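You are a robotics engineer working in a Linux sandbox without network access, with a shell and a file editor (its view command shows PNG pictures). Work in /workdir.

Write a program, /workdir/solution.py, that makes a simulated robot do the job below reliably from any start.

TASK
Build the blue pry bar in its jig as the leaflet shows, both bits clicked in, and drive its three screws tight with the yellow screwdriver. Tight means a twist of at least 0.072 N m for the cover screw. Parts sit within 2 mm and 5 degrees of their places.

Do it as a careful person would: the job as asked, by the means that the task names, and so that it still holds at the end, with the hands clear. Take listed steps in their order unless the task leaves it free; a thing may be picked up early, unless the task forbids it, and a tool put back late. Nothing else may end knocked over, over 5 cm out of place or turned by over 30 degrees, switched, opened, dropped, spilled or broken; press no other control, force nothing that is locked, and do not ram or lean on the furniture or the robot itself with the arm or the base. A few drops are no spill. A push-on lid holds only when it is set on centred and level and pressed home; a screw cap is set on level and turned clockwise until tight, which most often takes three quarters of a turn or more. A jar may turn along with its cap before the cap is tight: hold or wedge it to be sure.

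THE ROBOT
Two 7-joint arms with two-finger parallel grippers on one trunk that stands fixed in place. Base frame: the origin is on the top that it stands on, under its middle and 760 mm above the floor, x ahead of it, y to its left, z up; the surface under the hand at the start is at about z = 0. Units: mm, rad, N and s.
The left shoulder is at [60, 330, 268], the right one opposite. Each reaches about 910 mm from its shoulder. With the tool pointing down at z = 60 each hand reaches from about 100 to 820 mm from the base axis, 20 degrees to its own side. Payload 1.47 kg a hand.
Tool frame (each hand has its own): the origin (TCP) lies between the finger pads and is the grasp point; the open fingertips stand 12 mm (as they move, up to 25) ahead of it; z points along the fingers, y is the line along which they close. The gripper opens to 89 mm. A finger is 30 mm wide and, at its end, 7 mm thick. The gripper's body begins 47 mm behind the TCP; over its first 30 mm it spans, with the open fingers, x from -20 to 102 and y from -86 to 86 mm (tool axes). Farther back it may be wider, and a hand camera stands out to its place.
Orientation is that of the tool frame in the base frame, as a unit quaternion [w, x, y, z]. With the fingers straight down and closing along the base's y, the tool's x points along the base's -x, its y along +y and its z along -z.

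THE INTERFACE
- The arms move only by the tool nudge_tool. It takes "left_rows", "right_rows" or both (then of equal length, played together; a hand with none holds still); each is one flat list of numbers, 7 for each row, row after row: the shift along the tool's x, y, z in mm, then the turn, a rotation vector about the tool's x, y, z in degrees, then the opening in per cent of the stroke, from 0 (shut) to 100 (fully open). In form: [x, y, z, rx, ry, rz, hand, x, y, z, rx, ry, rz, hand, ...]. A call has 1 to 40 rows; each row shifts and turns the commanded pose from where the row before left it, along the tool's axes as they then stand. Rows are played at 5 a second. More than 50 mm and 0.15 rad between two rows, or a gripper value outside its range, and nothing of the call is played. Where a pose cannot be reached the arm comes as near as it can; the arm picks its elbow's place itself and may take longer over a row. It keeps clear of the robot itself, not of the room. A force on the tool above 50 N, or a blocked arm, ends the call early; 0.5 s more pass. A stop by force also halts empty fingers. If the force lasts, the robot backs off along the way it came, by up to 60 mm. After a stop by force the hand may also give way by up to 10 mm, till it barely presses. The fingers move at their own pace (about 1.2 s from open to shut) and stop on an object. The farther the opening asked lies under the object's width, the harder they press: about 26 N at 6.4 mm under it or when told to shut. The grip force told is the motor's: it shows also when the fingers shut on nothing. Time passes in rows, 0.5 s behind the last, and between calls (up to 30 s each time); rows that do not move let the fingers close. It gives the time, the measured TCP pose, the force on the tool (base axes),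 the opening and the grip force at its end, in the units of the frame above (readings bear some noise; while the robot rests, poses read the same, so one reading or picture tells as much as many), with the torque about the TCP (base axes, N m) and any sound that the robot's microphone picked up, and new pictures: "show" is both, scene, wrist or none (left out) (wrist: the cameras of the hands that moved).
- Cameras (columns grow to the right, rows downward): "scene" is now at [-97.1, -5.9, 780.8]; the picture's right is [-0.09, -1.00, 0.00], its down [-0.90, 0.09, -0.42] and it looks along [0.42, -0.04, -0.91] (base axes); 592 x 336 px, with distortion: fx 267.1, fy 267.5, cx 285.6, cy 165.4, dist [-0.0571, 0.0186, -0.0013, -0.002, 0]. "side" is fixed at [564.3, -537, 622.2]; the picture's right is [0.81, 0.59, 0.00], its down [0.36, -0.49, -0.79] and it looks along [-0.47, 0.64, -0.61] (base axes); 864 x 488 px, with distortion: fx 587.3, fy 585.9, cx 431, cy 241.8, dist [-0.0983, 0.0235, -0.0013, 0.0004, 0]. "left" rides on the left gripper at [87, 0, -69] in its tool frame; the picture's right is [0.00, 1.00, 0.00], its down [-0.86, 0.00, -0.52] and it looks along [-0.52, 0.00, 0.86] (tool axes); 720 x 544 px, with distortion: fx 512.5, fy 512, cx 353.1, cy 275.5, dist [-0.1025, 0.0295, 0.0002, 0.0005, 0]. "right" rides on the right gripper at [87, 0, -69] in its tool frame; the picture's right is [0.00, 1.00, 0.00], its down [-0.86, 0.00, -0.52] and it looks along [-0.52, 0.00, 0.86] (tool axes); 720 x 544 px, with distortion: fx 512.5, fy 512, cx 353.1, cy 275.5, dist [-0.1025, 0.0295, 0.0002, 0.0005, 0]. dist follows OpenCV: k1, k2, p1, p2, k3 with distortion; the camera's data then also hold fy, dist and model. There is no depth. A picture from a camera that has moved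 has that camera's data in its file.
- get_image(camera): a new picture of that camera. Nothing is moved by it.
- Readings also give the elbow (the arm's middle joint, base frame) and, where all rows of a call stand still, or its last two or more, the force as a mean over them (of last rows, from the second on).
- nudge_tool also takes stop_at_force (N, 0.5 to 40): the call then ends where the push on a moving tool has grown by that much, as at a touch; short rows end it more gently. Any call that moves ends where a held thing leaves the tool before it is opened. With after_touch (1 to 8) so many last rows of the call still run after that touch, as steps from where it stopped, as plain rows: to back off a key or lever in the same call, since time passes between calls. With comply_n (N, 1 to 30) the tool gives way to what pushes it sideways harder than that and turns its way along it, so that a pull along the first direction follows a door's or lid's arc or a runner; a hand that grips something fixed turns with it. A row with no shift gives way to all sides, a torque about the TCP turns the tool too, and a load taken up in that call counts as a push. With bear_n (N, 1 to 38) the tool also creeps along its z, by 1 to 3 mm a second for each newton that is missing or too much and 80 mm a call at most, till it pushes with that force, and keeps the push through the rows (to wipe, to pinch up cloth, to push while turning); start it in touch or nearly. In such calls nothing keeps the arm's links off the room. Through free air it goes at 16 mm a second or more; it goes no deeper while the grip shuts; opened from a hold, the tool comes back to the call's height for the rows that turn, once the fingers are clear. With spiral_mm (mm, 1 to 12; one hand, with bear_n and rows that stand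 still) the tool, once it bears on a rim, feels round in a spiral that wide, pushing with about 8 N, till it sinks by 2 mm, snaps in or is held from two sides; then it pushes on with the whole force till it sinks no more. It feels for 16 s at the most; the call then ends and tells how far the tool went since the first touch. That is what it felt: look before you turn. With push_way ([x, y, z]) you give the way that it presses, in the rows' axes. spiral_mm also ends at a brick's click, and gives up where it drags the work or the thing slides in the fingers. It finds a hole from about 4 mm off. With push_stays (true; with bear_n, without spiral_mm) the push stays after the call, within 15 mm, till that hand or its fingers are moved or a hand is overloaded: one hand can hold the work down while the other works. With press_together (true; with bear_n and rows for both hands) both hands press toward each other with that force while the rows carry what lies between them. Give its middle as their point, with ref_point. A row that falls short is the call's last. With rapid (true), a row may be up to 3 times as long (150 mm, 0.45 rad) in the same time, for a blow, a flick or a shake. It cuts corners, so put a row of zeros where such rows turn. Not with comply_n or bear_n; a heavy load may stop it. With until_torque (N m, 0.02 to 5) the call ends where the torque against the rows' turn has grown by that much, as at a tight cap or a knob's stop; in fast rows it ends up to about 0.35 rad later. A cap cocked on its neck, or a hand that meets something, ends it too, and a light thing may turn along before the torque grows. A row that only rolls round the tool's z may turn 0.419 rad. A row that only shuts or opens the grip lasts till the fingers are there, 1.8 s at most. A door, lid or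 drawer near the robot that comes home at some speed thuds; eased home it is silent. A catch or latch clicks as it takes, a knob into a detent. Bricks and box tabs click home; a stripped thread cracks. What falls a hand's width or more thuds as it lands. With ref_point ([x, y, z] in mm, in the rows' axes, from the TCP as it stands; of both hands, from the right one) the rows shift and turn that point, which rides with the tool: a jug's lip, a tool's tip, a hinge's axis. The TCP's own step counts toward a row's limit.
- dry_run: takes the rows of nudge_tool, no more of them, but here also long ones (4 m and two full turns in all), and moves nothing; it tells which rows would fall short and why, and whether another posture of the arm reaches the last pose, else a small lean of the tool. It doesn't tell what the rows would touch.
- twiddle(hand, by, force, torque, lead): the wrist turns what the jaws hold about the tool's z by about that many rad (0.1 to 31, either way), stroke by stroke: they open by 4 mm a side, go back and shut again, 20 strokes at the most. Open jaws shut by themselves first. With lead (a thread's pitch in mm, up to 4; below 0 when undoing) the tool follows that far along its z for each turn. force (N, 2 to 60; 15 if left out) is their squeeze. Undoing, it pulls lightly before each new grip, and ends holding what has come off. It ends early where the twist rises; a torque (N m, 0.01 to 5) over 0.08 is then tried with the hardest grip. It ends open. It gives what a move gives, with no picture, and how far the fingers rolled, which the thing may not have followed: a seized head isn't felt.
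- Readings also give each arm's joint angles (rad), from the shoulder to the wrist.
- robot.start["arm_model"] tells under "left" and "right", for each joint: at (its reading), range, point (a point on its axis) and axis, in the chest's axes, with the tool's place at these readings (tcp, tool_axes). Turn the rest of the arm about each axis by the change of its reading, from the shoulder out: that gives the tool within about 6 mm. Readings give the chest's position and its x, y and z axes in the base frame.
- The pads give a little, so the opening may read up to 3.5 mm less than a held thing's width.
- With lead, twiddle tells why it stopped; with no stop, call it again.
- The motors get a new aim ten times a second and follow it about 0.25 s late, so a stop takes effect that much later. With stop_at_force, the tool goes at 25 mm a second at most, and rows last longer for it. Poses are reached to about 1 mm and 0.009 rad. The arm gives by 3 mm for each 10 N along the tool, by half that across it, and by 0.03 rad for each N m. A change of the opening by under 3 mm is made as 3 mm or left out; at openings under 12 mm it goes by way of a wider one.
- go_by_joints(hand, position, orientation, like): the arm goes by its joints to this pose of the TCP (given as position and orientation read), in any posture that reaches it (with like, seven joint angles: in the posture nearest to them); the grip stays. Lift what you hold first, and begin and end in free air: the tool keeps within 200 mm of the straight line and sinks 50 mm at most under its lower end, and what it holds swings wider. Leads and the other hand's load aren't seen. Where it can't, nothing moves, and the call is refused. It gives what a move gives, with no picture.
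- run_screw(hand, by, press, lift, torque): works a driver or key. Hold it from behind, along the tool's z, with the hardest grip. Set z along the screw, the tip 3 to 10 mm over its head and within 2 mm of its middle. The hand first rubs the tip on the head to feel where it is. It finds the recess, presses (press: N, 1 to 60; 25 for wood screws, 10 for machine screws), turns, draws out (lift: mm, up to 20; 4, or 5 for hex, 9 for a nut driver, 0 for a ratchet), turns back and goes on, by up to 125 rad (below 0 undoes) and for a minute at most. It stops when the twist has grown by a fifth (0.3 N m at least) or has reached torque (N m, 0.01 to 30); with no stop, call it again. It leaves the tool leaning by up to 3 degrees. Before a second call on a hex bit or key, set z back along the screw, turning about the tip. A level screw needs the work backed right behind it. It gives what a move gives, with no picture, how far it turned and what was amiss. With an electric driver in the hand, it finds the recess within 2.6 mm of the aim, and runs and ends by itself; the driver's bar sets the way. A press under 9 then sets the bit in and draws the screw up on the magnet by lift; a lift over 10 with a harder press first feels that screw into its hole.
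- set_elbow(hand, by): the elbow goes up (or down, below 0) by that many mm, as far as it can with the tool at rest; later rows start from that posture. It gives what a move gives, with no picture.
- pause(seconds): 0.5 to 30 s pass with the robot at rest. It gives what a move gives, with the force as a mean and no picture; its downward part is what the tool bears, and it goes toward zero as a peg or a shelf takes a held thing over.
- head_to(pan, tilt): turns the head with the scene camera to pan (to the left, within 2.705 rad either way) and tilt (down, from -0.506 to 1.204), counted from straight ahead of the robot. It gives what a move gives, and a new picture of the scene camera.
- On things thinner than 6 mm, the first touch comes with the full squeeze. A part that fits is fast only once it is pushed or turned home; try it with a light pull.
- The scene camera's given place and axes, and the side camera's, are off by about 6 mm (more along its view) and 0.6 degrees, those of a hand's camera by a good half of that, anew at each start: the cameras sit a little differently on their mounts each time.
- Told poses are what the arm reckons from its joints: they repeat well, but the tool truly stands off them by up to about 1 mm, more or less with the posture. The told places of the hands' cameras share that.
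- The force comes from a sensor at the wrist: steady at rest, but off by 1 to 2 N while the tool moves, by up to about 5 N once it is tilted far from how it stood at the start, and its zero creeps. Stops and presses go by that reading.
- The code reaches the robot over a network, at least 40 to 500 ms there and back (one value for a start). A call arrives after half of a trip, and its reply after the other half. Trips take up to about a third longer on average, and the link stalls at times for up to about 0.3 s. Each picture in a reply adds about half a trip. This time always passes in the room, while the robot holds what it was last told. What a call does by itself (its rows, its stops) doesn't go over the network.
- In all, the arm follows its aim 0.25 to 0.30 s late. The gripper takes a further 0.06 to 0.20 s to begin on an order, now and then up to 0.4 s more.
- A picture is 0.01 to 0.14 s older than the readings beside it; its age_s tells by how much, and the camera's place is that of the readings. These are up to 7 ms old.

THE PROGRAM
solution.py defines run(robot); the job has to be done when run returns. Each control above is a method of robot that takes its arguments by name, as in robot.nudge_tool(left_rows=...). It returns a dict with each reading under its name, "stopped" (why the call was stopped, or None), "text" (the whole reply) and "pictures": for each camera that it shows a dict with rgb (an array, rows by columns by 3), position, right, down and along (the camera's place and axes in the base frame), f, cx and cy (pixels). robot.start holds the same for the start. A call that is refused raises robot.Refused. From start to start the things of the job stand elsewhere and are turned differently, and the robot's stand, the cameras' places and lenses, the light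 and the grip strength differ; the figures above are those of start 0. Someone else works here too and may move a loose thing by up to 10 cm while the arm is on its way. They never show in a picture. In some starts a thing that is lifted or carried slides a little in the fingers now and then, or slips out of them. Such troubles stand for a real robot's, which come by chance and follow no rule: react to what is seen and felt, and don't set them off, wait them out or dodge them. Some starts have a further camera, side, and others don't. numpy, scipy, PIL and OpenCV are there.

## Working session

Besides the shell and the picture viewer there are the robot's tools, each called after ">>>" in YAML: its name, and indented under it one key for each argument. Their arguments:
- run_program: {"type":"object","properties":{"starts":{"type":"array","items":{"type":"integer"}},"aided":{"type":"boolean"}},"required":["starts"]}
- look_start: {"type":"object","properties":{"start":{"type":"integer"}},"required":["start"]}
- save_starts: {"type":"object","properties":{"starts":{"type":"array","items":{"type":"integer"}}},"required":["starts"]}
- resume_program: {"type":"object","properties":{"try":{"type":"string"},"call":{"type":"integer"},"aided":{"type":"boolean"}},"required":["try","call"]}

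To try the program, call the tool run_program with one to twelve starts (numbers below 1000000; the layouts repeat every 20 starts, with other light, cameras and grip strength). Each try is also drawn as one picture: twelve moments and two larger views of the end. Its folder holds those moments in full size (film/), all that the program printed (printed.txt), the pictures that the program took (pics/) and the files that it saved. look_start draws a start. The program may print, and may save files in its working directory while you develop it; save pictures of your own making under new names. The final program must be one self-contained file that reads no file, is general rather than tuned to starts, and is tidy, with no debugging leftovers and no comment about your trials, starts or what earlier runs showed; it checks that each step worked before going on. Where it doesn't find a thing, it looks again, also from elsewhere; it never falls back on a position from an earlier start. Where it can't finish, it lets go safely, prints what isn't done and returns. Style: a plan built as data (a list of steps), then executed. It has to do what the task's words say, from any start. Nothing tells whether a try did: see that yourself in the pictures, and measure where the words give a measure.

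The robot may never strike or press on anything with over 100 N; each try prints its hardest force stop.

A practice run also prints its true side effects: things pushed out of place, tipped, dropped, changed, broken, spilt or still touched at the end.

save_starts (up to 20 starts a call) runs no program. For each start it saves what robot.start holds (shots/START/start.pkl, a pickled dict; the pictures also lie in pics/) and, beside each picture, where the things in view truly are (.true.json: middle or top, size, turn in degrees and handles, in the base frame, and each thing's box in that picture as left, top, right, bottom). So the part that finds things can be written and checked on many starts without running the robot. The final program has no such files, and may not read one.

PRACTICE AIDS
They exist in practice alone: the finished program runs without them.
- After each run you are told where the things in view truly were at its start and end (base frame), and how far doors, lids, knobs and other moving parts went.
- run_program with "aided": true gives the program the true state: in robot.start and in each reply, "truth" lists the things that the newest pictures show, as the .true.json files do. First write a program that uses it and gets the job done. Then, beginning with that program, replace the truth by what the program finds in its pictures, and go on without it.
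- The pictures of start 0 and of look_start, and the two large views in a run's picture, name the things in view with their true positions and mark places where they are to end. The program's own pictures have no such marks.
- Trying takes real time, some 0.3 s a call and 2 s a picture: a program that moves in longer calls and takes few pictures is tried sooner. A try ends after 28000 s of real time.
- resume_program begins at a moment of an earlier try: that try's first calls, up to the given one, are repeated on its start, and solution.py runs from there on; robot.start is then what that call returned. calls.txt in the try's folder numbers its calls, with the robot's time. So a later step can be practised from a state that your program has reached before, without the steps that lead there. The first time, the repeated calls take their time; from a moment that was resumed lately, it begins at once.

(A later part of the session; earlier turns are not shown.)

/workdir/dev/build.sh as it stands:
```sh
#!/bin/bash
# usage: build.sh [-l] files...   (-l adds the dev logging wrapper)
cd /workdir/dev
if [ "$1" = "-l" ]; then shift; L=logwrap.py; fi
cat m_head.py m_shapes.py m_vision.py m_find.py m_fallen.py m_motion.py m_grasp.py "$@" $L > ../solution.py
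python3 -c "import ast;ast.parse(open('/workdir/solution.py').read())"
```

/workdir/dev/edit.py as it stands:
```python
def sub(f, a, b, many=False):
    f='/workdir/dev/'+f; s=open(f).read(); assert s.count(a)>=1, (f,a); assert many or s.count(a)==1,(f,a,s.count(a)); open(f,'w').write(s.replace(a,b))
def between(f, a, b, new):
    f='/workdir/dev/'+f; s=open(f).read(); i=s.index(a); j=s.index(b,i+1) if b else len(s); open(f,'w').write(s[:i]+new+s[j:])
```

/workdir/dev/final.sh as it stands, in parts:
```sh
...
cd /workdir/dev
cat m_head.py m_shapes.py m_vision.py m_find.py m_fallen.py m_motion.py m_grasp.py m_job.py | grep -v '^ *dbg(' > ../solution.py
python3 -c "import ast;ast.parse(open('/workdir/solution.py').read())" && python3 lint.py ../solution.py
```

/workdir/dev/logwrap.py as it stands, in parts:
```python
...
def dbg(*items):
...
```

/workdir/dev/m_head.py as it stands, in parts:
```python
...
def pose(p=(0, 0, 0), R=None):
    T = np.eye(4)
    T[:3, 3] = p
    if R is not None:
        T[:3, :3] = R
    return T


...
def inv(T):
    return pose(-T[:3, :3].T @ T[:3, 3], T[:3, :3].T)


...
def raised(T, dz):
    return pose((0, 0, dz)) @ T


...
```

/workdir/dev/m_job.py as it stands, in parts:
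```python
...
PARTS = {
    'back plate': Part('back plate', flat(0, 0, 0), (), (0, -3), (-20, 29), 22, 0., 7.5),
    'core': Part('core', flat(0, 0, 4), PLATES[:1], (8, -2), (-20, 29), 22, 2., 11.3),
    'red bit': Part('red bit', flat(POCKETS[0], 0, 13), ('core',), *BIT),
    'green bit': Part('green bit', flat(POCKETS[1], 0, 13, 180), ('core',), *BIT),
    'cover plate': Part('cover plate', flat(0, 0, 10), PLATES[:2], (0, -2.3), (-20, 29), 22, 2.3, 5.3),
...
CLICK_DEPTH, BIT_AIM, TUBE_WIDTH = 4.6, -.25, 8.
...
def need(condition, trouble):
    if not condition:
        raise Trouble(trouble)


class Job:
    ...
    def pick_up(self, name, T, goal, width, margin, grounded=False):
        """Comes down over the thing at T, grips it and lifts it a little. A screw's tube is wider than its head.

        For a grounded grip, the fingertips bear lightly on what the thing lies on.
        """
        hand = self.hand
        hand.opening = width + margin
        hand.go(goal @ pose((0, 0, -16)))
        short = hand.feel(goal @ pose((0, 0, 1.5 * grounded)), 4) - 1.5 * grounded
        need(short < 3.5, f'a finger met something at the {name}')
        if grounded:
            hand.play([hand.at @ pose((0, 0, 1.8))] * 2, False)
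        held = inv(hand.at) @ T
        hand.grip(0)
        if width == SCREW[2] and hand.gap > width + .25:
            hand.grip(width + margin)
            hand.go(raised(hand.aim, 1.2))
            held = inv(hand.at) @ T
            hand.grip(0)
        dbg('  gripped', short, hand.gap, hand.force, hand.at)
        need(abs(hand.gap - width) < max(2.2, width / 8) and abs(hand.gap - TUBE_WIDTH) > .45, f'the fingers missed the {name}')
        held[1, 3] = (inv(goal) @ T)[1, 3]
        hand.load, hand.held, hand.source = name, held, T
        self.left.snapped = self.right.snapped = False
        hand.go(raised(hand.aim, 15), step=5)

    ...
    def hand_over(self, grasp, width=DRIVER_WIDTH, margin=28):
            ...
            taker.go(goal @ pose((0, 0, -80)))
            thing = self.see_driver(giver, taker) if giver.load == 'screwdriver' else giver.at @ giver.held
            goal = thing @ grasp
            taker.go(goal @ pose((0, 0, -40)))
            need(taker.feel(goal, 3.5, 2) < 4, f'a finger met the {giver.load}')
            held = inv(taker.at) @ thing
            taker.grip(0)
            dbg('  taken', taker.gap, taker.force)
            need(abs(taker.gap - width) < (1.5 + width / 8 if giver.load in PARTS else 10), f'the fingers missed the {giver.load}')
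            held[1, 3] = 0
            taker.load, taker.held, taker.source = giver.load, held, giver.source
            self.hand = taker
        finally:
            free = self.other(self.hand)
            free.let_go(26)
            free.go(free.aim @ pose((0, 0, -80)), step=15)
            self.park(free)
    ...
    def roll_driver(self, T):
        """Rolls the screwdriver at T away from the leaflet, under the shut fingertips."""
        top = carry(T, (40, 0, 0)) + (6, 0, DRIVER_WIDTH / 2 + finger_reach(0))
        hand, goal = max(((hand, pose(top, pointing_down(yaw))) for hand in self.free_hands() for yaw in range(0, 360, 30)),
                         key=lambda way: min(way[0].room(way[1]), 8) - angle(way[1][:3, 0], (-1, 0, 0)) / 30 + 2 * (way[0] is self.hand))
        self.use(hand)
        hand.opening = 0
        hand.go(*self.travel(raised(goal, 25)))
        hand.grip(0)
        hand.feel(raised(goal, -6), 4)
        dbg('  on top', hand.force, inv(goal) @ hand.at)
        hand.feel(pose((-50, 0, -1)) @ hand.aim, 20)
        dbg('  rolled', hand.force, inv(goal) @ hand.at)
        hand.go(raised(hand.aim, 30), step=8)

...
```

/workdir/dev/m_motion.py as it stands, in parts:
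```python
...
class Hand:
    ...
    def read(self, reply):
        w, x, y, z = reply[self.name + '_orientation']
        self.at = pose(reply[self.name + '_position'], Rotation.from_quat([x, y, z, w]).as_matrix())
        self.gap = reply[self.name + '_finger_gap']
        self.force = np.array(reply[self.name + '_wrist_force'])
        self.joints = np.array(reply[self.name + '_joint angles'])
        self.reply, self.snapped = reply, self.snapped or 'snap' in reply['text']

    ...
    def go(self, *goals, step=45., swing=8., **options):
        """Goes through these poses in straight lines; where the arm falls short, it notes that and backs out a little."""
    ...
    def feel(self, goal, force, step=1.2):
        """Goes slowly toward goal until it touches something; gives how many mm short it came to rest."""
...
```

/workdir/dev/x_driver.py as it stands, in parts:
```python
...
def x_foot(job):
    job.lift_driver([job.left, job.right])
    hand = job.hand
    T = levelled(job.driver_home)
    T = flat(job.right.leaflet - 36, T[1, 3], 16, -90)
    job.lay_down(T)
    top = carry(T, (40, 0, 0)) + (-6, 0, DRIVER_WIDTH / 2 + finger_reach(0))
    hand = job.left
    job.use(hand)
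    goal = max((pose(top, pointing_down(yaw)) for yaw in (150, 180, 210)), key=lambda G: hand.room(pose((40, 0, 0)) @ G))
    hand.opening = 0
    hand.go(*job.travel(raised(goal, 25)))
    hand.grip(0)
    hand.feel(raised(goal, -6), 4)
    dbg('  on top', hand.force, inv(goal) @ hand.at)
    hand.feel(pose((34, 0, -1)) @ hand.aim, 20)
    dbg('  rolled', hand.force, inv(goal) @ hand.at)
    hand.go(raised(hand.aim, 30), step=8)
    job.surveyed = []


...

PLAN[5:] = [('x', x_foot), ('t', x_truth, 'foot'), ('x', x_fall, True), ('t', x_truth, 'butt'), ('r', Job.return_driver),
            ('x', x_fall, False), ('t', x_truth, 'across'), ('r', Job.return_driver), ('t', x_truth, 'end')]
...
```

```bash
cd /workdir; for s in 481 484 495 487; do echo == $s; sed -n '/step 5/,$p' runs/045_start$s/dbg.txt | grep -v " jig \|first" | cut -c1-150 | head -64; done
```

```text
== 481
#23 == step 5 x_foot cpu 4
#23 screwdriver survey 0.97 [329.9 -154.2 14.0|0.0 0.8 -87.6] 0.35 [328.5 -251.2 27.5|-0.0 0.5 89.1] 0.30 [368.2 -81.9 22.5|-0.0 0.3 -117.2] 0.24 [416
#30   second 0.57 [331.6 -154.2 17.4|-0.1 2.4 -86.9]
#34   gripped 0.53 29.20 [-0.5, 0.6, 0.6] [336.2 -238.1 32.0|180.0 -0.2 -87.0]
#42   on top [-0.2, 0.4, 0.8] [-0.4 -0.3 2.3|0.2 -0.1 0.2]
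#43   rolled [-0.1, 0.0, 0.1] [-35.3 0.1 2.1|0.2 -0.1 0.1]
#44 == step 6 ('foot',) cpu 6
#49 TRUE foot pry bar leaflet [475.0, -100.0, 133.0] -90.00 0
#49 TRUE foot cross screwdriver [342.0, -258.0, 15.0] -90.00 0
#49 LEAFLET 380.00
#49 == step 7 (True,) cpu 7
#53 screwdriver survey 1.14 [344.8 -154.4 9.6|-0.0 -0.1 -91.8] 0.53 [343.1 -254.8 12.2|-0.0 0.3 90.7] 0.12 [193.8 249.5 15.5|-0.0 -0.2 -87.3] 0.09 [19
#55   second 0.33 [342.6 -154.3 16.9|-0.1 2.7 -90.3]
#59   gripped 0.39 29.20 [-0.2, 0.8, 0.4] [342.4 -238.5 31.3|179.9 0.1 -90.2]
#60 meeting left [274.2 24.8 177.0|-179.8 43.7 80.2]
#65   driver 0.50 [-0.8 -0.1 0.2|-0.0 -0.1 0.5]
#68   taken 32.00 [-1.4, -2.3, 0.9]
#79 == step 8 ('butt',) cpu 9
#83 TRUE butt cross screwdriver [247.0, -12.0, 27.0] 71.00 79
#83 TRUE butt pry bar leaflet [475.0, -100.0, 133.0] -90.00 0
#83 LEAFLET 378.00
#83 == step 9 return_driver cpu 9
#87 screwdriver survey 1.23 [208.0 -111.3 22.4|0.0 0.5 67.3] 0.40 [250.1 -8.6 1.6|0.0 0.2 -120.0] 0.28 [239.3 -20.0 28.7|0.0 0.2 -105.7]
#87   home [-49.6 -121.1 2.8|-1.1 2.6 154.2]
#87 screwdriver survey 1.23 [208.0 -111.3 22.4|0.0 0.5 67.3] 0.40 [250.1 -8.6 1.6|0.0 0.2 -120.0] 0.28 [239.3 -20.0 28.7|0.0 0.2 -105.7]
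#94   second 0.21 [211.6 -110.5 23.0|0.1 -0.4 69.0]
#98   gripped 1.01 26.40 [-0.2, -0.1, 0.5] [242.5 -32.0 38.1|180.0 0.2 69.1]
#98 TROUBLE the fingers missed the screwdriver 
#105 screwdriver survey 1.30 [209.5 -107.7 22.2|0.1 -0.3 66.9] 0.28 [245.2 -9.0 2.3|0.0 0.1 -109.1] 0.18 [252.7 -119.0 18.7|0.0 0.1 93.2]
#105   home [-53.0 -119.4 2.5|-1.0 1.8 153.9]
#105 screwdriver survey 1.30 [209.5 -107.7 22.2|0.1 -0.3 66.9] 0.28 [245.2 -9.0 2.3|0.0 0.1 -109.1] 0.18 [252.7 -119.0 18.7|0.0 0.1 93.2]
#107   second 0.30 [208.5 -112.5 22.5|0.2 0.1 67.0]
#111   gripped 1.16 27.60 [-0.8, -0.3, 0.4] [241.8 -35.4 36.7|-179.9 0.2 66.9]
#121 screwdriver survey 0.71 [337.0 -161.1 3.0|0.1 0.2 -87.7] 0.42 [340.3 -262.4 14.4|0.0 0.3 98.1] 0.32 [325.0 -264.2 7.7|0.0 0.1 84.0] 0.25 [336.9 -
#121   home [7.8 5.1 -14.0|0.2 -2.3 -0.8]
#121 == step 10 (False,) cpu 21
#121 screwdriver survey 0.71 [337.0 -161.1 3.0|0.1 0.2 -87.7] 0.42 [340.3 -262.4 14.4|0.0 0.3 98.1] 0.32 [325.0 -264.2 7.7|0.0 0.1 84.0] 0.25 [336.9 -
#128   second 0.31 [330.4 -160.4 18.0|0.0 1.5 -85.8]
#132   gripped 0.23 30.00 [0.0, -0.1, 0.7] [333.4 -202.5 32.3|179.9 0.2 -85.9]
#136 == step 11 ('across',) cpu 23
#140 TRUE across cross screwdriver [252.0, -67.0, 27.0] -84.00 7
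#140 TRUE across pry bar leaflet [475.0, -100.0, 133.0] -90.00 0
#140 LEAFLET 378.00
#140 == step 12 return_driver cpu 23
#144 screwdriver survey 1.17 [240.1 34.1 21.4|0.0 0.7 -84.5] 0.24 [244.5 -67.0 21.4|-0.0 0.4 89.9] 0.18 [243.5 12.2 22.8|-0.0 -0.0 -90.2]
#144   home [-192.8 -81.3 -4.2|-0.0 -1.8 2.5]
#144 screwdriver survey 1.17 [240.1 34.1 21.4|0.0 0.7 -84.5] 0.24 [244.5 -67.0 21.4|-0.0 0.4 89.9] 0.18 [243.5 12.2 22.8|-0.0 -0.0 -90.2]
#151   second 0.57 [241.8 35.2 27.3|-0.0 1.2 -83.8]
#155   gripped 0.67 28.40 [-0.7, 0.0, 0.6] [250.8 -48.2 42.1|179.9 -0.1 -83.8]
#165 screwdriver survey 1.16 [337.1 -156.1 8.6|-0.1 0.3 -88.1] 0.38 [335.4 -256.4 3.3|0.0 0.0 86.4] 0.15 [380.0 378.3 14.9|0.0 0.2 -161.1] 0.08 [237.8
#165   home [2.5 5.4 -8.7|-0.0 -2.1 -1.2]
#165 == step 13 ('end',) cpu 29
#169 TRUE end pry bar leaflet [475.0, -100.0, 133.0] -90.00 0
#169 TRUE end cross screwdriver [339.0, -257.0, 15.0] -87.00 0
#169 TRUE end cross screwdriver [304.0, -485.0, 11.0] 3.00 0
#169 LEAFLET 380.00
#169 == step 14 slide_jig_back cpu 29
#169 == step 15 return_driver cpu 29
#173 screwdriver survey 0.81 [338.7 -155.0 4.2|-0.1 0.2 -88.7] 0.40 [340.3 -251.8 15.4|-0.0 -0.0 96.0] 0.07 [321.1 395.4 8.4|0.0 0.3 -117.2]
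#173   home [1.7 7.0 -13.1|0.1 -2.2 -1.8]
#173 == step 16 clear_hands cpu 31
== 484
#62 == step 5 x_foot cpu 21
#62 screwdriver survey 0.55 [161.8 -481.2 14.9|0.0 0.1 0.5] 0.34 [264.9 -476.1 18.2|0.0 0.3 -175.9] 0.14 [133.9 2.0 2.8|-0.0 -0.1 92.4] 0.13 [307.7 -3
#64   second 0.50 [162.2 -479.3 17.6|0.0 2.2 -0.5]
#68   gripped 0.07 33.60 [-0.3, 0.1, 0.4] [204.3 -479.7 31.8|-179.9 0.0 -0.3]
#82   on top [0.2, 0.7, 1.0] [-0.3 0.6 2.1|0.3 0.2 -0.2]
#83   rolled [0.1, 0.1, 0.1] [-35.0 1.6 2.0|0.3 0.3 -0.2]
#84 == step 6 ('foot',) cpu 23
#89 TRUE foot pry bar leaflet [412.0, -169.0, 133.0] -91.00 0
#89 TRUE foot cross screwdriver [289.0, -309.0, 15.0] -91.00 0
#89 LEAFLET 320.00
#89 == step 7 (True,) cpu 23
#93 screwdriver survey 0.85 [294.5 -209.9 4.7|-0.1 0.0 -91.7] 0.38 [296.8 -306.8 15.3|-0.0 0.0 96.9] 0.17 [373.0 -241.8 15.3|0.0 0.1 157.4] 0.13 [142.
#100   second 0.65 [291.8 -205.7 17.3|-0.0 2.0 -91.4]
#103   on top [0.1, 0.6, 0.8] [-0.4 0.9 2.0|-0.2 0.2 -0.2]
#104   rolled [0.0, 0.5, 0.1] [50.6 0.2 2.1|-0.1 0.2 -0.2]
#105 TROUBLE the screwdriver lies against the leaflet 
#112 screwdriver survey 1.09 [293.0 -206.6 10.0|-0.0 0.5 -92.2] 0.33 [291.1 -301.6 28.5|-0.0 0.1 94.6] 0.08 [134.9 2.9 2.9|0.0 0.0 94.8]
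#115   second 0.67 [291.7 -205.2 17.1|0.0 3.0 -91.4]
#118   on top [0.1, 0.3, 0.4] [-0.1 0.5 0.6|0.1 -0.1 -0.1]
#119   rolled [0.2, 0.5, -0.2] [49.1 -0.2 0.9|0.1 -0.2 -0.1]
#120 TROUBLE the screwdriver lies against the leaflet 
#127 screwdriver survey 1.04 [292.7 -206.9 9.7|-0.1 0.3 -92.0] 0.40 [281.3 -300.3 29.2|-0.0 0.2 87.1] 0.33 [295.3 -308.8 15.6|0.0 0.1 96.9] 0.11 [133.
#130   second 0.64 [291.7 -205.4 17.4|0.0 2.7 -91.4]
#133   on top [-0.3, -0.2, 1.3] [-0.9 0.5 1.5|-0.1 0.1 0.1]
#134   rolled [-0.2, 0.3, -0.1] [49.4 -0.1 1.3|-0.1 0.0 0.1]
#135 TROUBLE the screwdriver lies against the leaflet 
#142 screwdriver survey 1.10 [292.2 -208.8 8.9|-0.0 0.1 -92.0] 0.42 [281.3 -299.7 29.4|-0.0 0.1 87.1] 0.29 [294.8 -309.1 15.0|0.0 0.2 96.8] 0.12 [138.
#145   second 0.69 [291.6 -205.3 17.5|0.1 3.0 -91.2]
#148   on top [-0.2, 0.5, 0.3] [-0.1 0.6 1.3|-0.0 0.1 -0.2]
#149   rolled [-0.1, 0.6, -0.2] [49.1 0.6 1.4|-0.0 0.1 -0.2]
#150 TROUBLE the screwdriver lies against the leaflet 
#157 screwdriver survey 0.93 [293.6 -210.5 8.4|-0.0 -0.1 -92.2] 0.43 [286.7 -302.0 11.6|-0.0 0.0 89.9] 0.09 [134.9 6.4 2.8|0.0 0.1 94.9]
#160   second 0.71 [291.9 -205.5 17.4|0.0 2.2 -91.5]
#163   on top [0.5, -0.1, 0.2] [-0.2 0.9 1.7|-0.2 0.1 0.2]
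#164   rolled [0.1, 0.4, -0.3] [49.5 0.3 2.0|-0.3 0.1 0.2]
#165 TROUBLE the screwdriver lies against the leaflet 
#172 screwdriver survey 1.10 [291.3 -207.9 11.5|-0.0 0.5 -91.7] 0.36 [282.8 -311.3 27.7|0.0 0.3 85.5] 0.12 [134.0 4.4 2.6|0.0 -0.1 92.8] 0.04 [137.7 2
#175   second 0.66 [291.8 -204.8 16.9|0.1 3.0 -91.3]
#178   on top [0.3, 0.2, 0.7] [-0.4 0.3 0.8|-0.2 0.0 -0.0]
#179   rolled [0.2, 0.7, 0.1] [49.4 0.3 0.9|-0.2 -0.0 -0.1]
#180 TROUBLE the screwdriver lies against the leaflet 
#187 screwdriver survey 0.96 [292.4 -206.6 9.9|-0.0 0.4 -91.9] 0.36 [290.5 -301.0 28.4|0.0 0.1 94.4] 0.08 [134.6 4.5 2.5|0.0 0.0 94.7]
#190   second 0.68 [291.7 -205.2 17.5|0.1 2.7 -91.2]
#193   on top [-0.2, 0.3, 0.7] [0.0 0.6 1.3|-0.1 0.2 0.2]
#194   rolled [0.0, 0.3, 0.0] [49.3 0.4 1.4|-0.1 0.1 0.2]
#195 TROUBLE the screwdriver lies against the leaflet 
#195 == step 8 recover cpu 49
#202 == step 9 slide_jig_back cpu 51
#202 slide right [-98.7 0.0 28.5|180.0 -20.0 0.0] 30.15
#207   lifted 6.90 1.50
#208   lifted 9.40 2.90
#209   slid [-59.9, 0.8, -0.0] [-59.0, 0.5, 3.3] [5.4, 2.1, -8.5] 66.80 False
#213 == step 10 return_driver cpu 54
#213 screwdriver survey 1.09 [292.2 -206.7 9.6|-0.0 0.3 -91.8] 0.40 [281.6 -299.8 29.7|0.0 0.2 87.1] 0.26 [296.7 -310.6 15.3|0.0 -0.1 97.4] 0.11 [136.
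#213   home [1.1 11.2 -7.5|0.0 -3.0 -1.2]
#213 == step 11 clear_hands cpu 56
== 495
#34 == step 5 x_foot cpu 8
#34 screwdriver survey 0.86 [280.3 -115.8 4.4|-0.2 0.2 -100.9] 0.40 [255.6 -214.8 10.2|0.0 -0.4 75.4] 0.29 [273.9 -212.0 15.5|0.0 -0.0 89.3]
#41   second 0.57 [278.4 -112.9 18.1|-0.0 3.0 -99.9]
#45   gripped 0.40 29.20 [-0.2, -0.1, 0.1] [264.1 -195.6 32.5|179.9 -0.1 -100.0]
#53   on top [0.3, 0.3, 0.8] [0.0 0.4 1.6|0.2 0.2 0.0]
#54   rolled [0.9, 0.2, 3.8] [-37.6 -0.2 -1.0|0.3 0.1 -0.1]
#55 == step 6 ('foot',) cpu 10
#60 TRUE foot pry bar leaflet [425.0, -50.0, 133.0] -90.00 0
#60 TRUE foot cross screwdriver [309.0, -216.0, 16.0] -88.00 43
#60 TRUE foot cross screwdriver [254.0, -435.0, 11.0] 3.00 0
#60 LEAFLET 332.00
#60 == step 7 (True,) cpu 10
#64 screwdriver survey 1.00 [309.6 -118.1 9.0|-0.1 0.2 -90.3] 0.43 [299.5 -216.3 15.2|-0.0 0.2 80.7] 0.33 [316.2 -217.1 15.9|0.0 0.1 85.7] 0.12 [156.4
#71   second 0.30 [307.3 -112.1 18.1|0.1 1.1 -90.5]
#74   on top [0.1, -1.1, 0.5] [-0.4 -0.0 -0.7|-0.1 0.0 -0.0]
#75   rolled [0.4, -0.6, -0.7] [49.2 -0.4 -0.7|-0.1 -0.0 -0.1]
#76 TROUBLE the screwdriver lies against the leaflet 
#83 screwdriver survey 0.83 [313.3 -114.8 3.8|-0.0 0.1 -91.3] 0.45 [298.8 -111.5 9.3|0.0 0.1 -85.8] 0.41 [311.7 -217.0 11.9|0.0 0.1 88.8]
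#86   second 0.36 [306.9 -112.4 18.3|0.0 1.6 -90.1]
#89   on top [-0.3, 0.2, -0.5] [0.0 0.4 -0.7|0.0 -0.2 -0.0]
#90   rolled [0.0, 0.0, -0.3] [49.0 0.2 -0.5|0.0 -0.2 -0.0]
#91 TROUBLE the screwdriver lies against the leaflet 
#98 screwdriver survey 0.86 [310.5 -113.8 9.9|-0.1 -0.1 -91.0] 0.42 [306.8 -216.6 14.9|0.0 0.1 84.4] 0.27 [324.2 -214.4 15.5|-0.0 -0.1 97.9] 0.21 [225
#101   second 0.28 [306.9 -111.6 18.2|0.1 1.5 -90.1]
#104   on top [-0.5, -0.7, 0.0] [0.7 0.7 -1.0|0.0 -0.1 -0.1]
#105   rolled [-0.3, -0.5, -0.7] [50.3 -0.1 -0.8|0.0 -0.1 -0.1]
#106 TROUBLE the screwdriver lies against the leaflet 
#113 screwdriver survey 0.99 [308.9 -113.4 14.6|0.0 0.3 -90.8] 0.35 [308.3 -211.8 28.8|-0.0 -0.6 91.2] 0.27 [322.9 -214.8 15.4|0.0 -0.0 97.7]
#115   second 0.39 [306.6 -112.0 20.1|0.1 2.0 -89.9]
#118   on top [-0.8, -0.4, 0.2] [0.2 1.0 0.7|0.1 -0.2 0.2]
#119   rolled [-0.7, -0.3, -0.6] [49.5 0.7 0.9|0.1 -0.2 0.2]
#120 TROUBLE the screwdriver lies against the leaflet 
#127 screwdriver survey 0.85 [311.6 -115.0 9.2|0.0 0.2 -91.2] 0.38 [304.4 -218.2 9.4|-0.0 -0.0 81.4] 0.33 [309.0 -26.8 15.5|-0.0 -0.0 -87.7] 0.30 [340
#130   second 0.28 [306.8 -111.7 17.8|0.1 1.3 -90.2]
#133   on top [-0.9, -0.5, -0.3] [-0.1 0.8 -1.2|0.2 0.0 -0.0]
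#134   rolled [-0.6, -0.2, -1.0] [49.4 -0.0 -1.2|0.1 0.0 -0.0]
#135 TROUBLE the screwdriver lies against the leaflet 
#142 screwdriver survey 0.94 [310.1 -114.3 9.4|-0.1 -0.1 -90.9] 0.33 [310.0 -209.4 28.9|0.0 -0.4 92.0] 0.33 [234.4 -169.2 22.5|0.0 -0.1 34.8] 0.28 [31
#144   second 0.36 [306.8 -111.9 18.9|0.0 1.4 -90.0]
#147   on top [-0.6, -0.6, -0.3] [0.1 0.2 -0.1|0.1 0.1 0.0]
#148   rolled [-0.6, -0.7, -0.7] [49.7 -0.6 0.0|0.1 0.1 0.0]
#149 TROUBLE the screwdriver lies against the leaflet 
#156 screwdriver survey 0.99 [311.5 -113.1 14.7|0.0 0.5 -91.5] 0.41 [306.2 -215.9 15.3|0.1 -0.0 84.4]
#159   second 0.33 [306.7 -112.3 17.8|0.1 0.7 -90.1]
#162   on top [-0.6, -0.9, -0.1] [-0.6 0.7 -0.4|0.0 0.1 -0.0]
#163   rolled [-0.3, -0.8, -0.7] [49.3 0.5 -0.7|0.0 0.1 -0.0]
#164 TROUBLE the screwdriver lies against the leaflet 
#164 == step 8 recover cpu 38
#171 == step 9 slide_jig_back cpu 41
#171 slide right [-56.7 0.0 28.5|180.0 -20.0 0.0] 35.27
#176   lifted 10.30 0.00
#177   slid [-38.9, -37.4, -0.0] [-38.4, -37.2, 0.8] [1.4, 2.6, -10.8] 65.90 False
#181 == step 10 return_driver cpu 44
#181 screwdriver survey 0.83 [310.2 -113.5 9.7|-0.1 -0.0 -90.7] 0.44 [309.0 -211.2 28.5|-0.0 -0.6 91.9] 0.22 [338.0 -216.1 12.0|0.0 -0.0 100.2]
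#181   home [-4.4 31.4 -8.6|-0.5 -3.0 9.2]
#181 screwdriver survey 0.83 [310.2 -113.5 9.7|-0.1 -0.0 -90.7] 0.44 [309.0 -211.2 28.5|-0.0 -0.6 91.9] 0.22 [338.0 -216.1 12.0|0.0 -0.0 100.2]
#183   second 0.30 [307.1 -111.8 18.0|0.1 0.6 -90.0]
#186   on top [0.1, -1.2, 0.5] [0.3 0.7 -0.5|0.0 0.0 0.1]
#187   rolled [-0.2, -0.6, -0.4] [49.9 0.1 -0.3|0.0 0.0 -0.0]
#188 TROUBLE the screwdriver lies against the leaflet 
#195 screwdriver survey 0.75 [310.4 -116.1 3.6|-0.1 0.4 -90.2] 0.52 [308.7 -211.8 28.9|0.0 -0.6 91.5] 0.23 [338.6 -215.3 15.4|-0.0 -0.1 100.8] 0.20 [2
#195   home [-1.6 32.0 -14.6|-0.6 -2.6 9.7]
#195 screwdriver survey 0.75 [310.4 -116.1 3.6|-0.1 0.4 -90.2] 0.52 [308.7 -211.8 28.9|0.0 -0.6 91.5] 0.23 [338.6 -215.3 15.4|-0.0 -0.1 100.8] 0.20 [2
#197   second 0.32 [306.3 -112.4 18.7|0.0 0.9 -89.5]
== 487
#23 == step 5 x_foot cpu 4
#23 screwdriver survey 1.13 [345.0 -71.2 9.7|-0.1 0.2 -104.6] 0.39 [316.1 -170.2 14.3|-0.0 0.2 73.7] 0.32 [358.9 -73.7 8.9|0.0 0.1 -110.5]
#30   second 0.67 [343.3 -67.7 16.2|0.0 3.2 -103.0]
#34   gripped 0.98 29.60 [0.2, 0.3, 0.0] [324.4 -149.8 31.2|-179.8 0.0 -102.9]
#42   on top [0.4, 0.2, 0.7] [0.0 -0.1 3.0|0.0 -0.2 -0.1]
#43   rolled [0.3, 0.4, -0.6] [-34.9 0.7 3.4|0.0 -0.2 -0.1]
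#44 == step 6 ('foot',) cpu 6
#49 TRUE foot cross screwdriver [344.0, -172.0, 15.0] -91.00 0
#49 TRUE foot pry bar leaflet [475.0, 0.0, 133.0] -90.00 0
#49 TRUE foot cross screwdriver [304.0, -385.0, 11.0] 3.00 0
#49 TRUE foot flat screwdriver [309.0, -435.0, 11.0] -2.00 0
#49 LEAFLET 380.00
#49 == step 7 (True,) cpu 7
#53 screwdriver survey 0.93 [346.6 -67.9 10.3|-0.1 0.5 -91.6] 0.38 [342.8 -171.0 9.4|0.0 0.4 87.2] 0.25 [383.4 24.0 19.2|0.0 -0.0 -115.5] 0.21 [248.5 
#55   second 0.68 [346.0 -66.9 16.4|-0.0 3.0 -90.9]
#59   gripped 1.25 29.30 [-0.1, 0.5, 0.2] [344.6 -151.3 31.8|179.8 -0.0 -90.6]
#60 meeting left [274.2 25.2 177.4|-179.7 43.5 80.4]
#65   driver 0.49 [-0.6 0.0 -0.2|-0.0 0.6 -0.1]
#68   taken 33.60 [-1.8, -0.2, 0.6]
#79 == step 8 ('butt',) cpu 9
#84 TRUE butt pry bar leaflet [475.0, 0.0, 133.0] -90.00 0
#84 TRUE butt cross screwdriver [352.0, -39.0, 17.0] 99.00 65
#84 LEAFLET 380.00
#84 == step 9 return_driver cpu 9
#88 screwdriver survey 1.05 [368.9 -142.7 14.8|-0.0 0.6 101.8] 0.41 [351.6 -44.6 22.9|-0.0 -0.1 -82.8] 0.39 [380.9 -135.4 8.7|-0.0 0.0 110.9]
#88   home [67.3 41.8 2.3|1.3 3.5 -155.1]
#88 screwdriver survey 1.05 [368.9 -142.7 14.8|-0.0 0.6 101.8] 0.41 [351.6 -44.6 22.9|-0.0 -0.1 -82.8] 0.39 [380.9 -135.4 8.7|-0.0 0.0 110.9]
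#90   second 0.45 [368.3 -141.3 16.6|-0.1 -0.1 101.1]
#93   on top [0.3, -0.1, 0.2] [-0.5 -0.2 -1.0|0.0 0.1 0.1]
#94   rolled [0.2, -0.3, -0.6] [49.4 -0.1 -0.5|0.0 0.0 0.1]
#95 TROUBLE the screwdriver lies against the leaflet 
#102 screwdriver survey 1.03 [368.7 -142.6 15.0|-0.0 0.6 101.8] 0.49 [345.1 -46.8 23.1|0.0 -0.2 -80.6] 0.29 [383.6 -132.8 5.7|-0.0 0.0 111.6] 0.26 [36
#102   home [67.1 41.6 2.5|1.3 3.5 -155.1]
#102 screwdriver survey 1.03 [368.7 -142.6 15.0|-0.0 0.6 101.8] 0.49 [345.1 -46.8 23.1|0.0 -0.2 -80.6] 0.29 [383.6 -132.8 5.7|-0.0 0.0 111.6] 0.26 [36
#104   second 0.29 [368.7 -140.9 17.9|0.1 0.9 102.3]
#107   on top [0.2, 0.0, -0.3] [-0.3 -0.1 -0.0|0.0 0.0 0.3]
#108   rolled [0.2, 0.1, -0.5] [49.5 0.3 0.3|-0.0 -0.1 0.2]
#109 TROUBLE the screwdriver lies against the leaflet 
#116 screwdriver survey 0.90 [367.9 -142.5 15.0|-0.0 -0.0 102.1] 0.37 [340.6 -49.4 19.4|0.0 -0.0 -70.1] 0.35 [354.8 -51.4 8.1|-0.0 -0.0 -79.9]
#116   home [67.2 40.8 2.5|1.3 2.9 -154.9]
#116 screwdriver survey 0.90 [367.9 -142.5 15.0|-0.0 -0.0 102.1] 0.37 [340.6 -49.4 19.4|0.0 -0.0 -70.1] 0.35 [354.8 -51.4 8.1|-0.0 -0.0 -79.9]
#118   second 0.34 [368.9 -141.1 18.2|-0.0 1.2 102.2]
#121   on top [0.1, 0.2, -0.1] [-0.4 0.5 -0.1|0.0 0.1 -0.0]
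#122   rolled [0.4, 0.2, -0.5] [49.0 0.5 0.1|0.0 0.0 -0.0]
#123 TROUBLE the screwdriver lies against the leaflet 
#130 screwdriver survey 0.92 [369.1 -142.1 15.0|-0.0 0.3 102.1] 0.39 [351.3 -36.9 22.6|0.1 0.0 -81.2] 0.32 [344.4 -49.7 15.9|-0.0 -0.3 -71.4]
#130   home [66.6 41.9 2.5|1.3 3.2 -154.8]
#130 screwdriver survey 0.92 [369.1 -142.1 15.0|-0.0 0.3 102.1] 0.39 [351.3 -36.9 22.6|0.1 0.0 -81.2] 0.32 [344.4 -49.7 15.9|-0.0 -0.3 -71.4]
#132   second 0.43 [368.2 -141.2 16.7|-0.0 0.1 101.2]
#135   on top [0.1, 0.3, 0.1] [-0.4 0.3 -0.9|0.0 0.3 0.1]
#136   rolled [0.3, 0.1, -0.4] [48.9 0.6 -0.5|0.0 0.3 0.1]
#137 TROUBLE the screwdriver lies against the leaflet 
#144 screwdriver survey 0.80 [368.4 -142.4 15.0|-0.1 0.8 101.7] 0.32 [347.5 -41.3 15.4|-0.0 0.4 -77.9] 0.27 [338.6 42.9 8.3|-0.0 -0.0 -89.6] 0.27 [310
#144   home [67.1 41.3 2.5|1.3 3.7 -155.2]
#144 screwdriver survey 0.80 [368.4 -142.4 15.0|-0.1 0.8 101.7] 0.32 [347.5 -41.3 15.4|-0.0 0.4 -77.9] 0.27 [338.6 42.9 8.3|-0.0 -0.0 -89.6] 0.27 [310
#146   second 0.41 [368.5 -141.0 17.4|-0.0 0.1 101.3]
#149   on top [0.4, 0.2, 0.0] [-0.4 0.0 0.0|0.1 -0.1 0.3]
#150   rolled [0.5, -0.2, -0.2] [49.5 -0.6 -0.1|0.1 -0.1 0.3]
#151 TROUBLE the screwdriver lies against the leaflet 
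#158 screwdriver survey 1.14 [368.4 -142.2 15.0|-0.0 0.6 101.8] 0.44 [380.8 -135.4 8.6|0.0 0.1 110.0] 0.36 [348.9 -40.7 15.5|-0.0 -0.0 -78.9]
#158   home [66.9 41.2 2.5|1.4 3.5 -155.1]
#158 screwdriver survey 1.14 [368.4 -142.2 15.0|-0.0 0.6 101.8] 0.44 [380.8 -135.4 8.6|0.0 0.1 110.0] 0.36 [348.9 -40.7 15.5|-0.0 -0.0 -78.9]
#160   second 0.26 [369.0 -141.2 17.6|0.0 0.7 102.4]
#163   on top [0.7, 0.0, 0.0] [-0.4 0.4 -0.3|0.1 0.3 0.1]
```

```bash
cd /workdir; cat > /tmp/e4.py <<'EOF'
exec(open('/workdir/dev/edit.py').read())
sub('m_job.py', """        hand.feel(pose((-50, 0, -1)) @ hand.aim, 20)
""", """        hand.go(raised(hand.aim, -3.5))
        dbg('  pressing', hand.force, inv(goal) @ hand.at)
        hand.feel(pose((-50, 0, 0)) @ hand.aim, 25)
""")
sub('m_job.py', "        hand.feel(raised(goal, -6), 4)\n", "        hand.feel(raised(goal, -8), 4)\n")
sub('m_job.py', """        need(abs(hand.gap - width) < max(2.2, width / 8) and abs(hand.gap - TUBE_WIDTH) > .45, f'the fingers missed the {name}')
""", """        leeway = max(2.2, width / (8 if name in PARTS else 4))
        need(abs(hand.gap - width) < leeway and abs(hand.gap - TUBE_WIDTH) > .45, f'the fingers missed the {name}')
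""")
sub('m_job.py', "need(abs(taker.gap - width) < (1.5 + width / 8 if giver.load in PARTS else 10), f'the fingers missed the {giver.load}')",
 "need(abs(taker.gap - width) < 1.5 + width / (8 if giver.load in PARTS else 4), f'the fingers missed the {giver.load}')")
sub('x_driver.py', "    hand.feel(pose((34, 0, -1)) @ hand.aim, 20)\n", "    hand.go(raised(hand.aim, -3.5))\n    hand.feel(pose((36, 0, 0)) @ hand.aim, 25)\n")
between('x_driver.py', 'PLAN[5:]', None, """PLAN[5:] = [('x', x_foot), ('x', x_fall, True), ('r', Job.return_driver),
            ('x', x_fall, False), ('r', Job.return_driver), ('t', x_truth, 'end')]
TRIES = 5
""")
EOF
python3 /tmp/e4.py; dev/build.sh -l m_job.py x_driver.py; sed -n '/step 9/,$p' runs/045_start487/dbg.txt | grep -v " jig " | cut -c1-150 | tail -28
```

```text
#181 == step 12 return_driver cpu 52
#181 screwdriver survey 0.89 [368.4 -142.6 15.4|0.0 0.0 102.1] 0.38 [354.7 -50.9 7.6|0.0 0.3 -79.7] 0.32 [337.0 -44.9 27.9|0.0 0.4 -76.6]
#181   home [67.2 41.3 3.0|1.4 2.9 -154.8]
#181 screwdriver survey 0.89 [368.4 -142.6 15.4|0.0 0.0 102.1] 0.38 [354.7 -50.9 7.6|0.0 0.3 -79.7] 0.32 [337.0 -44.9 27.9|0.0 0.4 -76.6]
#182   first 0.44 [363.6 -141.1 20.0|-0.0 0.3 99.4] 0.19 [351.0 -39.4 18.2|0.0 -0.1 -80.9]
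#183   second 0.17 [363.6 -141.3 19.9|-0.0 0.7 99.4]
#183 TROUBLE the screwdriver is not where it was 
#190 screwdriver survey 1.00 [368.9 -141.9 14.8|-0.0 0.3 102.1] 0.52 [354.0 -45.9 11.5|0.1 0.1 -81.2] 0.29 [382.1 -133.0 2.7|0.0 -0.2 109.3]
#190   home [66.5 41.6 2.3|1.3 3.2 -154.9]
#194 screwdriver rummaged 0.31 [358.9 -144.1 18.3|78.7 2.3 98.6] 0.31 [358.9 -144.1 18.3|78.7 2.3 98.6] 0.31 [358.4 -144.5 17.9|78.2 2.5 98.3] 0.31 [3
#194   grip 372 right 11.00 [343.1 -19.9 36.7|-180.0 15.0 101.9] 5.60 12 2.83 False False
#197   close 0.36 [368.5 -142.4 16.2|-30.0 2.5 101.5] 0.36 [368.5 -142.4 16.3|-29.6 2.5 101.6] 0.36 [368.5 -142.5 16.0|-29.6 2.4 101.5]
#197   grip 336 right 13.65 [352.5 -62.7 30.5|180.0 15.0 101.5] 30.42 12 3.73 False False
#200 TROUBLE a finger met something at the screwdriver 
#207 screwdriver survey 1.14 [368.0 -142.9 14.9|-0.0 0.6 101.8] 0.41 [350.4 -41.2 15.4|0.0 0.0 -79.4] 0.28 [336.6 -44.9 28.0|-0.0 0.1 -70.4]
#207   home [67.7 41.0 2.5|1.3 3.5 -155.2]
#211 screwdriver rummaged 0.31 [358.1 -144.0 19.9|66.5 2.7 98.3] 0.31 [358.1 -144.0 19.9|66.5 2.7 98.3] 0.30 [357.2 -144.2 21.5|66.1 2.5 98.2] 0.30 [3
#211   grip 351 right 10.70 [343.1 -19.4 35.1|180.0 15.0 102.1] 5.60 12 2.48 False False
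#214   close 0.36 [368.5 -142.5 16.0|-29.8 2.2 101.3] 0.36 [368.5 -142.5 16.0|-29.8 2.2 101.3] 0.36 [368.3 -142.3 16.2|-29.0 1.9 101.2]
#214   grip 326 right 12.01 [343.9 -19.7 32.6|180.0 0.0 101.3] 5.55 12 2.93 False False
#218   gripped 0.90 6.10 [1.0, 0.3, 0.3] [344.3 -19.2 33.6|180.0 0.0 101.3]
#228 screwdriver survey 1.00 [344.3 -70.6 14.4|-0.0 0.4 -104.1] 0.45 [322.0 -171.9 10.4|-0.0 -0.5 80.7] 0.31 [335.7 -163.8 12.5|0.0 0.1 90.9] 0.26 [30
#234   first 0.61 [343.6 -68.1 17.3|-0.3 0.0 -103.2]
#235   second 0.40 [343.7 -68.0 18.3|-0.3 2.1 -103.0]
#239   gripped 0.54 29.30 [0.3, -0.1, -0.4] [325.1 -150.6 33.0|180.0 0.2 -103.1]
#249 screwdriver survey 0.94 [345.4 -70.5 14.5|-0.0 0.7 -104.0] 0.44 [323.7 -169.2 16.1|-0.0 -0.4 82.3] 0.26 [394.2 17.7 23.0|-0.0 -0.2 -121.1] 0.23 [
#249   home [2.3 2.7 -1.6|0.0 -2.5 -1.0]
#249 == step 13 clear_hands cpu 104
```

>>> run_program:
  starts: [484,495,487,493]
  aided: true

```text
start 484: the program ran to its end; ended at 1631 s after 525 calls; force stops 0; side effects: none; picture: runs/046_start484/film.png
truly, at the start (base frame, mm): pry bar jig middle [185.0, -250.0, 15.0], turned -90.0 degrees; pry bar back plate middle [181.0, 39.0, 24.0], turned -88.0 degrees; pry bar core middle [224.0, 35.0, 19.0], turned -88.0 degrees; pry bar cover plate middle [265.0, 42.0, 17.0], turned -88.0 degrees; pocket clip middle [137.0, 106.0, 19.0], turned -88.0 degrees; red banded bit middle [139.0, 52.0, 19.0], turned -88.0 degrees; green banded bit middle [140.0, 21.0, 19.0], turned -88.0 degrees; cover screw middle [147.0, -109.0, 8.0], turned 80.0 degrees; cover screw middle [177.0, -118.0, 8.0], turned 8.0 degrees; pry bar leaflet middle [412.0, -169.0, 133.0], turned -91.0 degrees; threadlocker cap middle [535.0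, -480.0, 67.0], turned -80.0 degrees; size eight star bit middle [422.0, -532.0, 23.0], turned 0.0 degrees; size ten star bit middle [422.0, -556.0, 23.0], turned 0.0 degrees; two millimetre hex bit middle [448.0, -532.0, 23.0], turned 0.0 degrees; two and a half millimetre hex bit middle [448.0, -556.0, 23.0], turned 0.0 degrees; size fifteen star bit middle [422.0, -580.0, 23.0], turned 0.0 degrees
truly, at the end (base frame, mm): pry bar jig middle [186.0, -251.0, 15.0], turned -90.0 degrees; pry bar back plate middle [178.0, 41.0, 24.0], turned -88.0 degrees; pry bar core middle [220.0, 37.0, 19.0], turned -88.0 degrees; pry bar cover plate middle [262.0, 44.0, 17.0], turned -88.0 degrees; pocket clip middle [134.0, 108.0, 19.0], turned -88.0 degrees; red banded bit middle [135.0, 54.0, 19.0], turned -88.0 degrees; green banded bit middle [136.0, 23.0, 19.0], turned -88.0 degrees; cover screw middle [147.0, -109.0, 8.0], turned 80.0 degrees; cover screw middle [177.0, -118.0, 8.0], turned 8.0 degrees; cover screw middle [139.0, -66.0, 18.0], turned -88.0 degrees
truly, parts that move: calliper slide slides from 0 (shut) to 100 (open) mm: -0 at the start, -0 to -0 on the way, -0 at the end; kitchen scale tare button slides from 0 (shut) to 2 (open) mm: -0 at the start, -0 to -0 on the way, -0 at the end
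Could not r: the screwdriver lies against the leaflet.
Could not put the screwdriver back: the screwdriver lies against the leaflet.
Not done: r; t; put the screwdriver back.

start 495: the program ran to its end; ended at 537 s after 206 calls; force stops 0; side effects: none; picture: runs/046_start495/film.png
truly, at the start (base frame, mm): pry bar jig middle [149.0, -192.0, 15.0], turned -89.0 degrees; pry bar back plate middle [203.0, 137.0, 24.0], turned -89.0 degrees; pry bar core middle [246.0, 133.0, 19.0], turned -89.0 degrees; pry bar cover plate middle [287.0, 140.0, 17.0], turned -89.0 degrees; pocket clip middle [160.0, 205.0, 19.0], turned -89.0 degrees; red banded bit middle [161.0, 151.0, 19.0], turned -89.0 degrees; green banded bit middle [162.0, 120.0, 19.0], turned -89.0 degrees; cover screw middle [151.0, 7.0, 8.0], turned 151.0 degrees; cover screw middle [163.0, 59.0, 18.0], turned -89.0 degrees; cover screw middle [164.0, 31.0, 18.0], turned -89.0 degrees; pry bar leaflet middle [425.0, -50.0, 133.0], turned -90.0 degrees; steel parts dish middle [310.0, 355.0, 21.0], turned -90.0 degrees; wristwatch middle [560.0, -190.0, 5.0], turned -93.0 degrees; wallet middle [610.0, 120.0, 9.0], turned -83.0 degrees; parts board middle [225.0, 132.0, 11.0], turned -89.0 degrees; cross screwdriver middle [258.0, -215.0, 15.0], turned -100.0 degrees
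truly, at the end (base frame, mm): pry bar jig middle [152.0, -194.0, 15.0], turned -89.0 degrees; pry bar back plate middle [203.0, 137.0, 24.0], turned -89.0 degrees; pry bar core middle [246.0, 133.0, 19.0], turned -89.0 degrees; pry bar cover plate middle [287.0, 140.0, 17.0], turned -89.0 degrees; pocket clip middle [160.0, 205.0, 19.0], turned -89.0 degrees; red banded bit middle [161.0, 151.0, 19.0], turned -89.0 degrees; green banded bit middle [162.0, 120.0, 19.0], turned -89.0 degrees; cover screw middle [151.0, 7.0, 8.0], turned 151.0 degrees; cover screw middle [163.0, 59.0, 18.0], turned -89.0 degrees; cover screw middle [164.0, 31.0, 18.0], turned -89.0 degrees
truly, parts that move: calliper slide slides from 0 (shut) to 100 (open) mm: -0 at the start, -0 to -0 on the way, -0 at the end; kitchen scale tare button slides from 0 (shut) to 2 (open) mm: -0 at the start, -0 to -0 on the way, -0 at the end; surface cleaner bottle trigger turns from 0 (shut) to 20 (open) degrees: -0 at the start, -0 to -0 on the way, -0 at the end
The pry bar is built.

start 487: the program ran to its end; ended at 810 s after 285 calls; force stops 0; side effects: none; picture: runs/046_start487/film.png
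truly, at the start (base frame, mm): pry bar jig middle [206.0, -150.0, 15.0], turned -100.0 degrees; pry bar back plate middle [242.0, 164.0, 24.0], turned -92.0 degrees; pry bar core middle [283.0, 157.0, 19.0], turned -92.0 degrees; pry bar cover plate middle [325.0, 162.0, 17.0], turned -92.0 degrees; pocket clip middle [202.0, 234.0, 19.0], turned -92.0 degrees; red banded bit middle [200.0, 180.0, 19.0], turned -92.0 degrees; green banded bit middle [199.0, 149.0, 19.0], turned -92.0 degrees; cover screw middle [198.0, 116.0, 18.0], turned -92.0 degrees; cover screw middle [197.0, 88.0, 18.0], turned -92.0 degrees; cover screw middle [196.0, 60.0, 18.0], turned -92.0 degrees; pry bar leaflet middle [475.0, 0.0, 133.0], turned -90.0 degrees; cross screwdriver middle [319.0, -170.0, 15.0], turned -103.0 degrees; steel parts dish middle [360.0, 405.0, 21.0], turned -90.0 degrees; wristwatch middle [610.0, -140.0, 5.0], turned -93.0 degrees; threadlocker cap middle [585.0, -330.0, 67.0], turned -80.0 degrees; parts board middle [262.0, 158.0, 11.0], turned -92.0 degrees
truly, at the end (base frame, mm): pry bar jig middle [206.0, -150.0, 15.0], turned -100.0 degrees; pry bar back plate middle [242.0, 164.0, 24.0], turned -92.0 degrees; pry bar core middle [283.0, 157.0, 19.0], turned -92.0 degrees; pry bar cover plate middle [325.0, 162.0, 17.0], turned -92.0 degrees; pocket clip middle [202.0, 234.0, 19.0], turned -92.0 degrees; red banded bit middle [200.0, 180.0, 19.0], turned -92.0 degrees; green banded bit middle [199.0, 149.0, 19.0], turned -92.0 degrees; cover screw middle [198.0, 116.0, 18.0], turned -92.0 degrees; cover screw middle [197.0, 88.0, 18.0], turned -92.0 degrees; cover screw middle [196.0, 60.0, 18.0], turned -92.0 degrees
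truly, parts that move: calliper slide slides from 0 (shut) to 100 (open) mm: -0 at the start, -0 to -0 on the way, -0 at the end; kitchen scale tare button slides from 0 (shut) to 2 (open) mm: -0 at the start, -0 to -0 on the way, -0 at the end
The pry bar is built.

start 493: the program ran to its end; ended at 559 s after 178 calls; force stops 0; side effects: none; picture: runs/046_start493/film.png
truly, at the start (base frame, mm): pry bar jig middle [235.0, -150.0, 15.0], turned -90.0 degrees; pry bar back plate middle [238.0, 118.0, 24.0], turned -85.0 degrees; pry bar core middle [280.0, 116.0, 19.0], turned -85.0 degrees; pry bar cover plate middle [321.0, 126.0, 17.0], turned -85.0 degrees; pocket clip middle [190.0, 183.0, 19.0], turned -85.0 degrees; red banded bit middle [195.0, 129.0, 19.0], turned -85.0 degrees; green banded bit middle [197.0, 98.0, 19.0], turned -85.0 degrees; cover screw middle [200.0, 65.0, 18.0], turned -85.0 degrees; cover screw middle [203.0, 37.0, 18.0], turned -85.0 degrees; cover screw middle [206.0, 9.0, 18.0], turned -85.0 degrees; pry bar leaflet middle [475.0, -50.0, 133.0], turned -90.0 degrees; cross screwdriver middle [327.0, -213.0, 15.0], turned -91.0 degrees; steel parts dish middle [360.0, 355.0, 21.0], turned -90.0 degrees; parts board middle [259.0, 114.0, 11.0], turned -85.0 degrees; bunch of keys middle [630.0, -10.0, 3.0], turned -60.0 degrees; threadlocker cap middle [585.0, -380.0, 67.0], turned -80.0 degrees
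truly, at the end (base frame, mm): pry bar jig middle [235.0, -150.0, 15.0], turned -90.0 degrees; pry bar back plate middle [238.0, 118.0, 24.0], turned -85.0 degrees; pry bar core middle [291.0, 115.0, 20.0], turned -97.0 degrees; pry bar cover plate middle [322.0, 126.0, 17.0], turned -84.0 degrees; pocket clip middle [190.0, 183.0, 19.0], turned -85.0 degrees; red banded bit middle [194.0, 129.0, 19.0], turned -85.0 degrees; green banded bit middle [197.0, 98.0, 19.0], turned -85.0 degrees; cover screw middle [200.0, 65.0, 18.0], turned -85.0 degrees; cover screw middle [203.0, 37.0, 18.0], turned -85.0 degrees; cover screw middle [205.0, 9.0, 18.0], turned -85.0 degrees
truly, parts that move: calliper slide slides from 0 (shut) to 100 (open) mm: -0 at the start, -0 to -0 on the way, -0 at the end; kitchen scale tare button slides from 0 (shut) to 2 (open) mm: -0 at the start, -0 to -0 on the way, -0 at the end
The pry bar is built.
```

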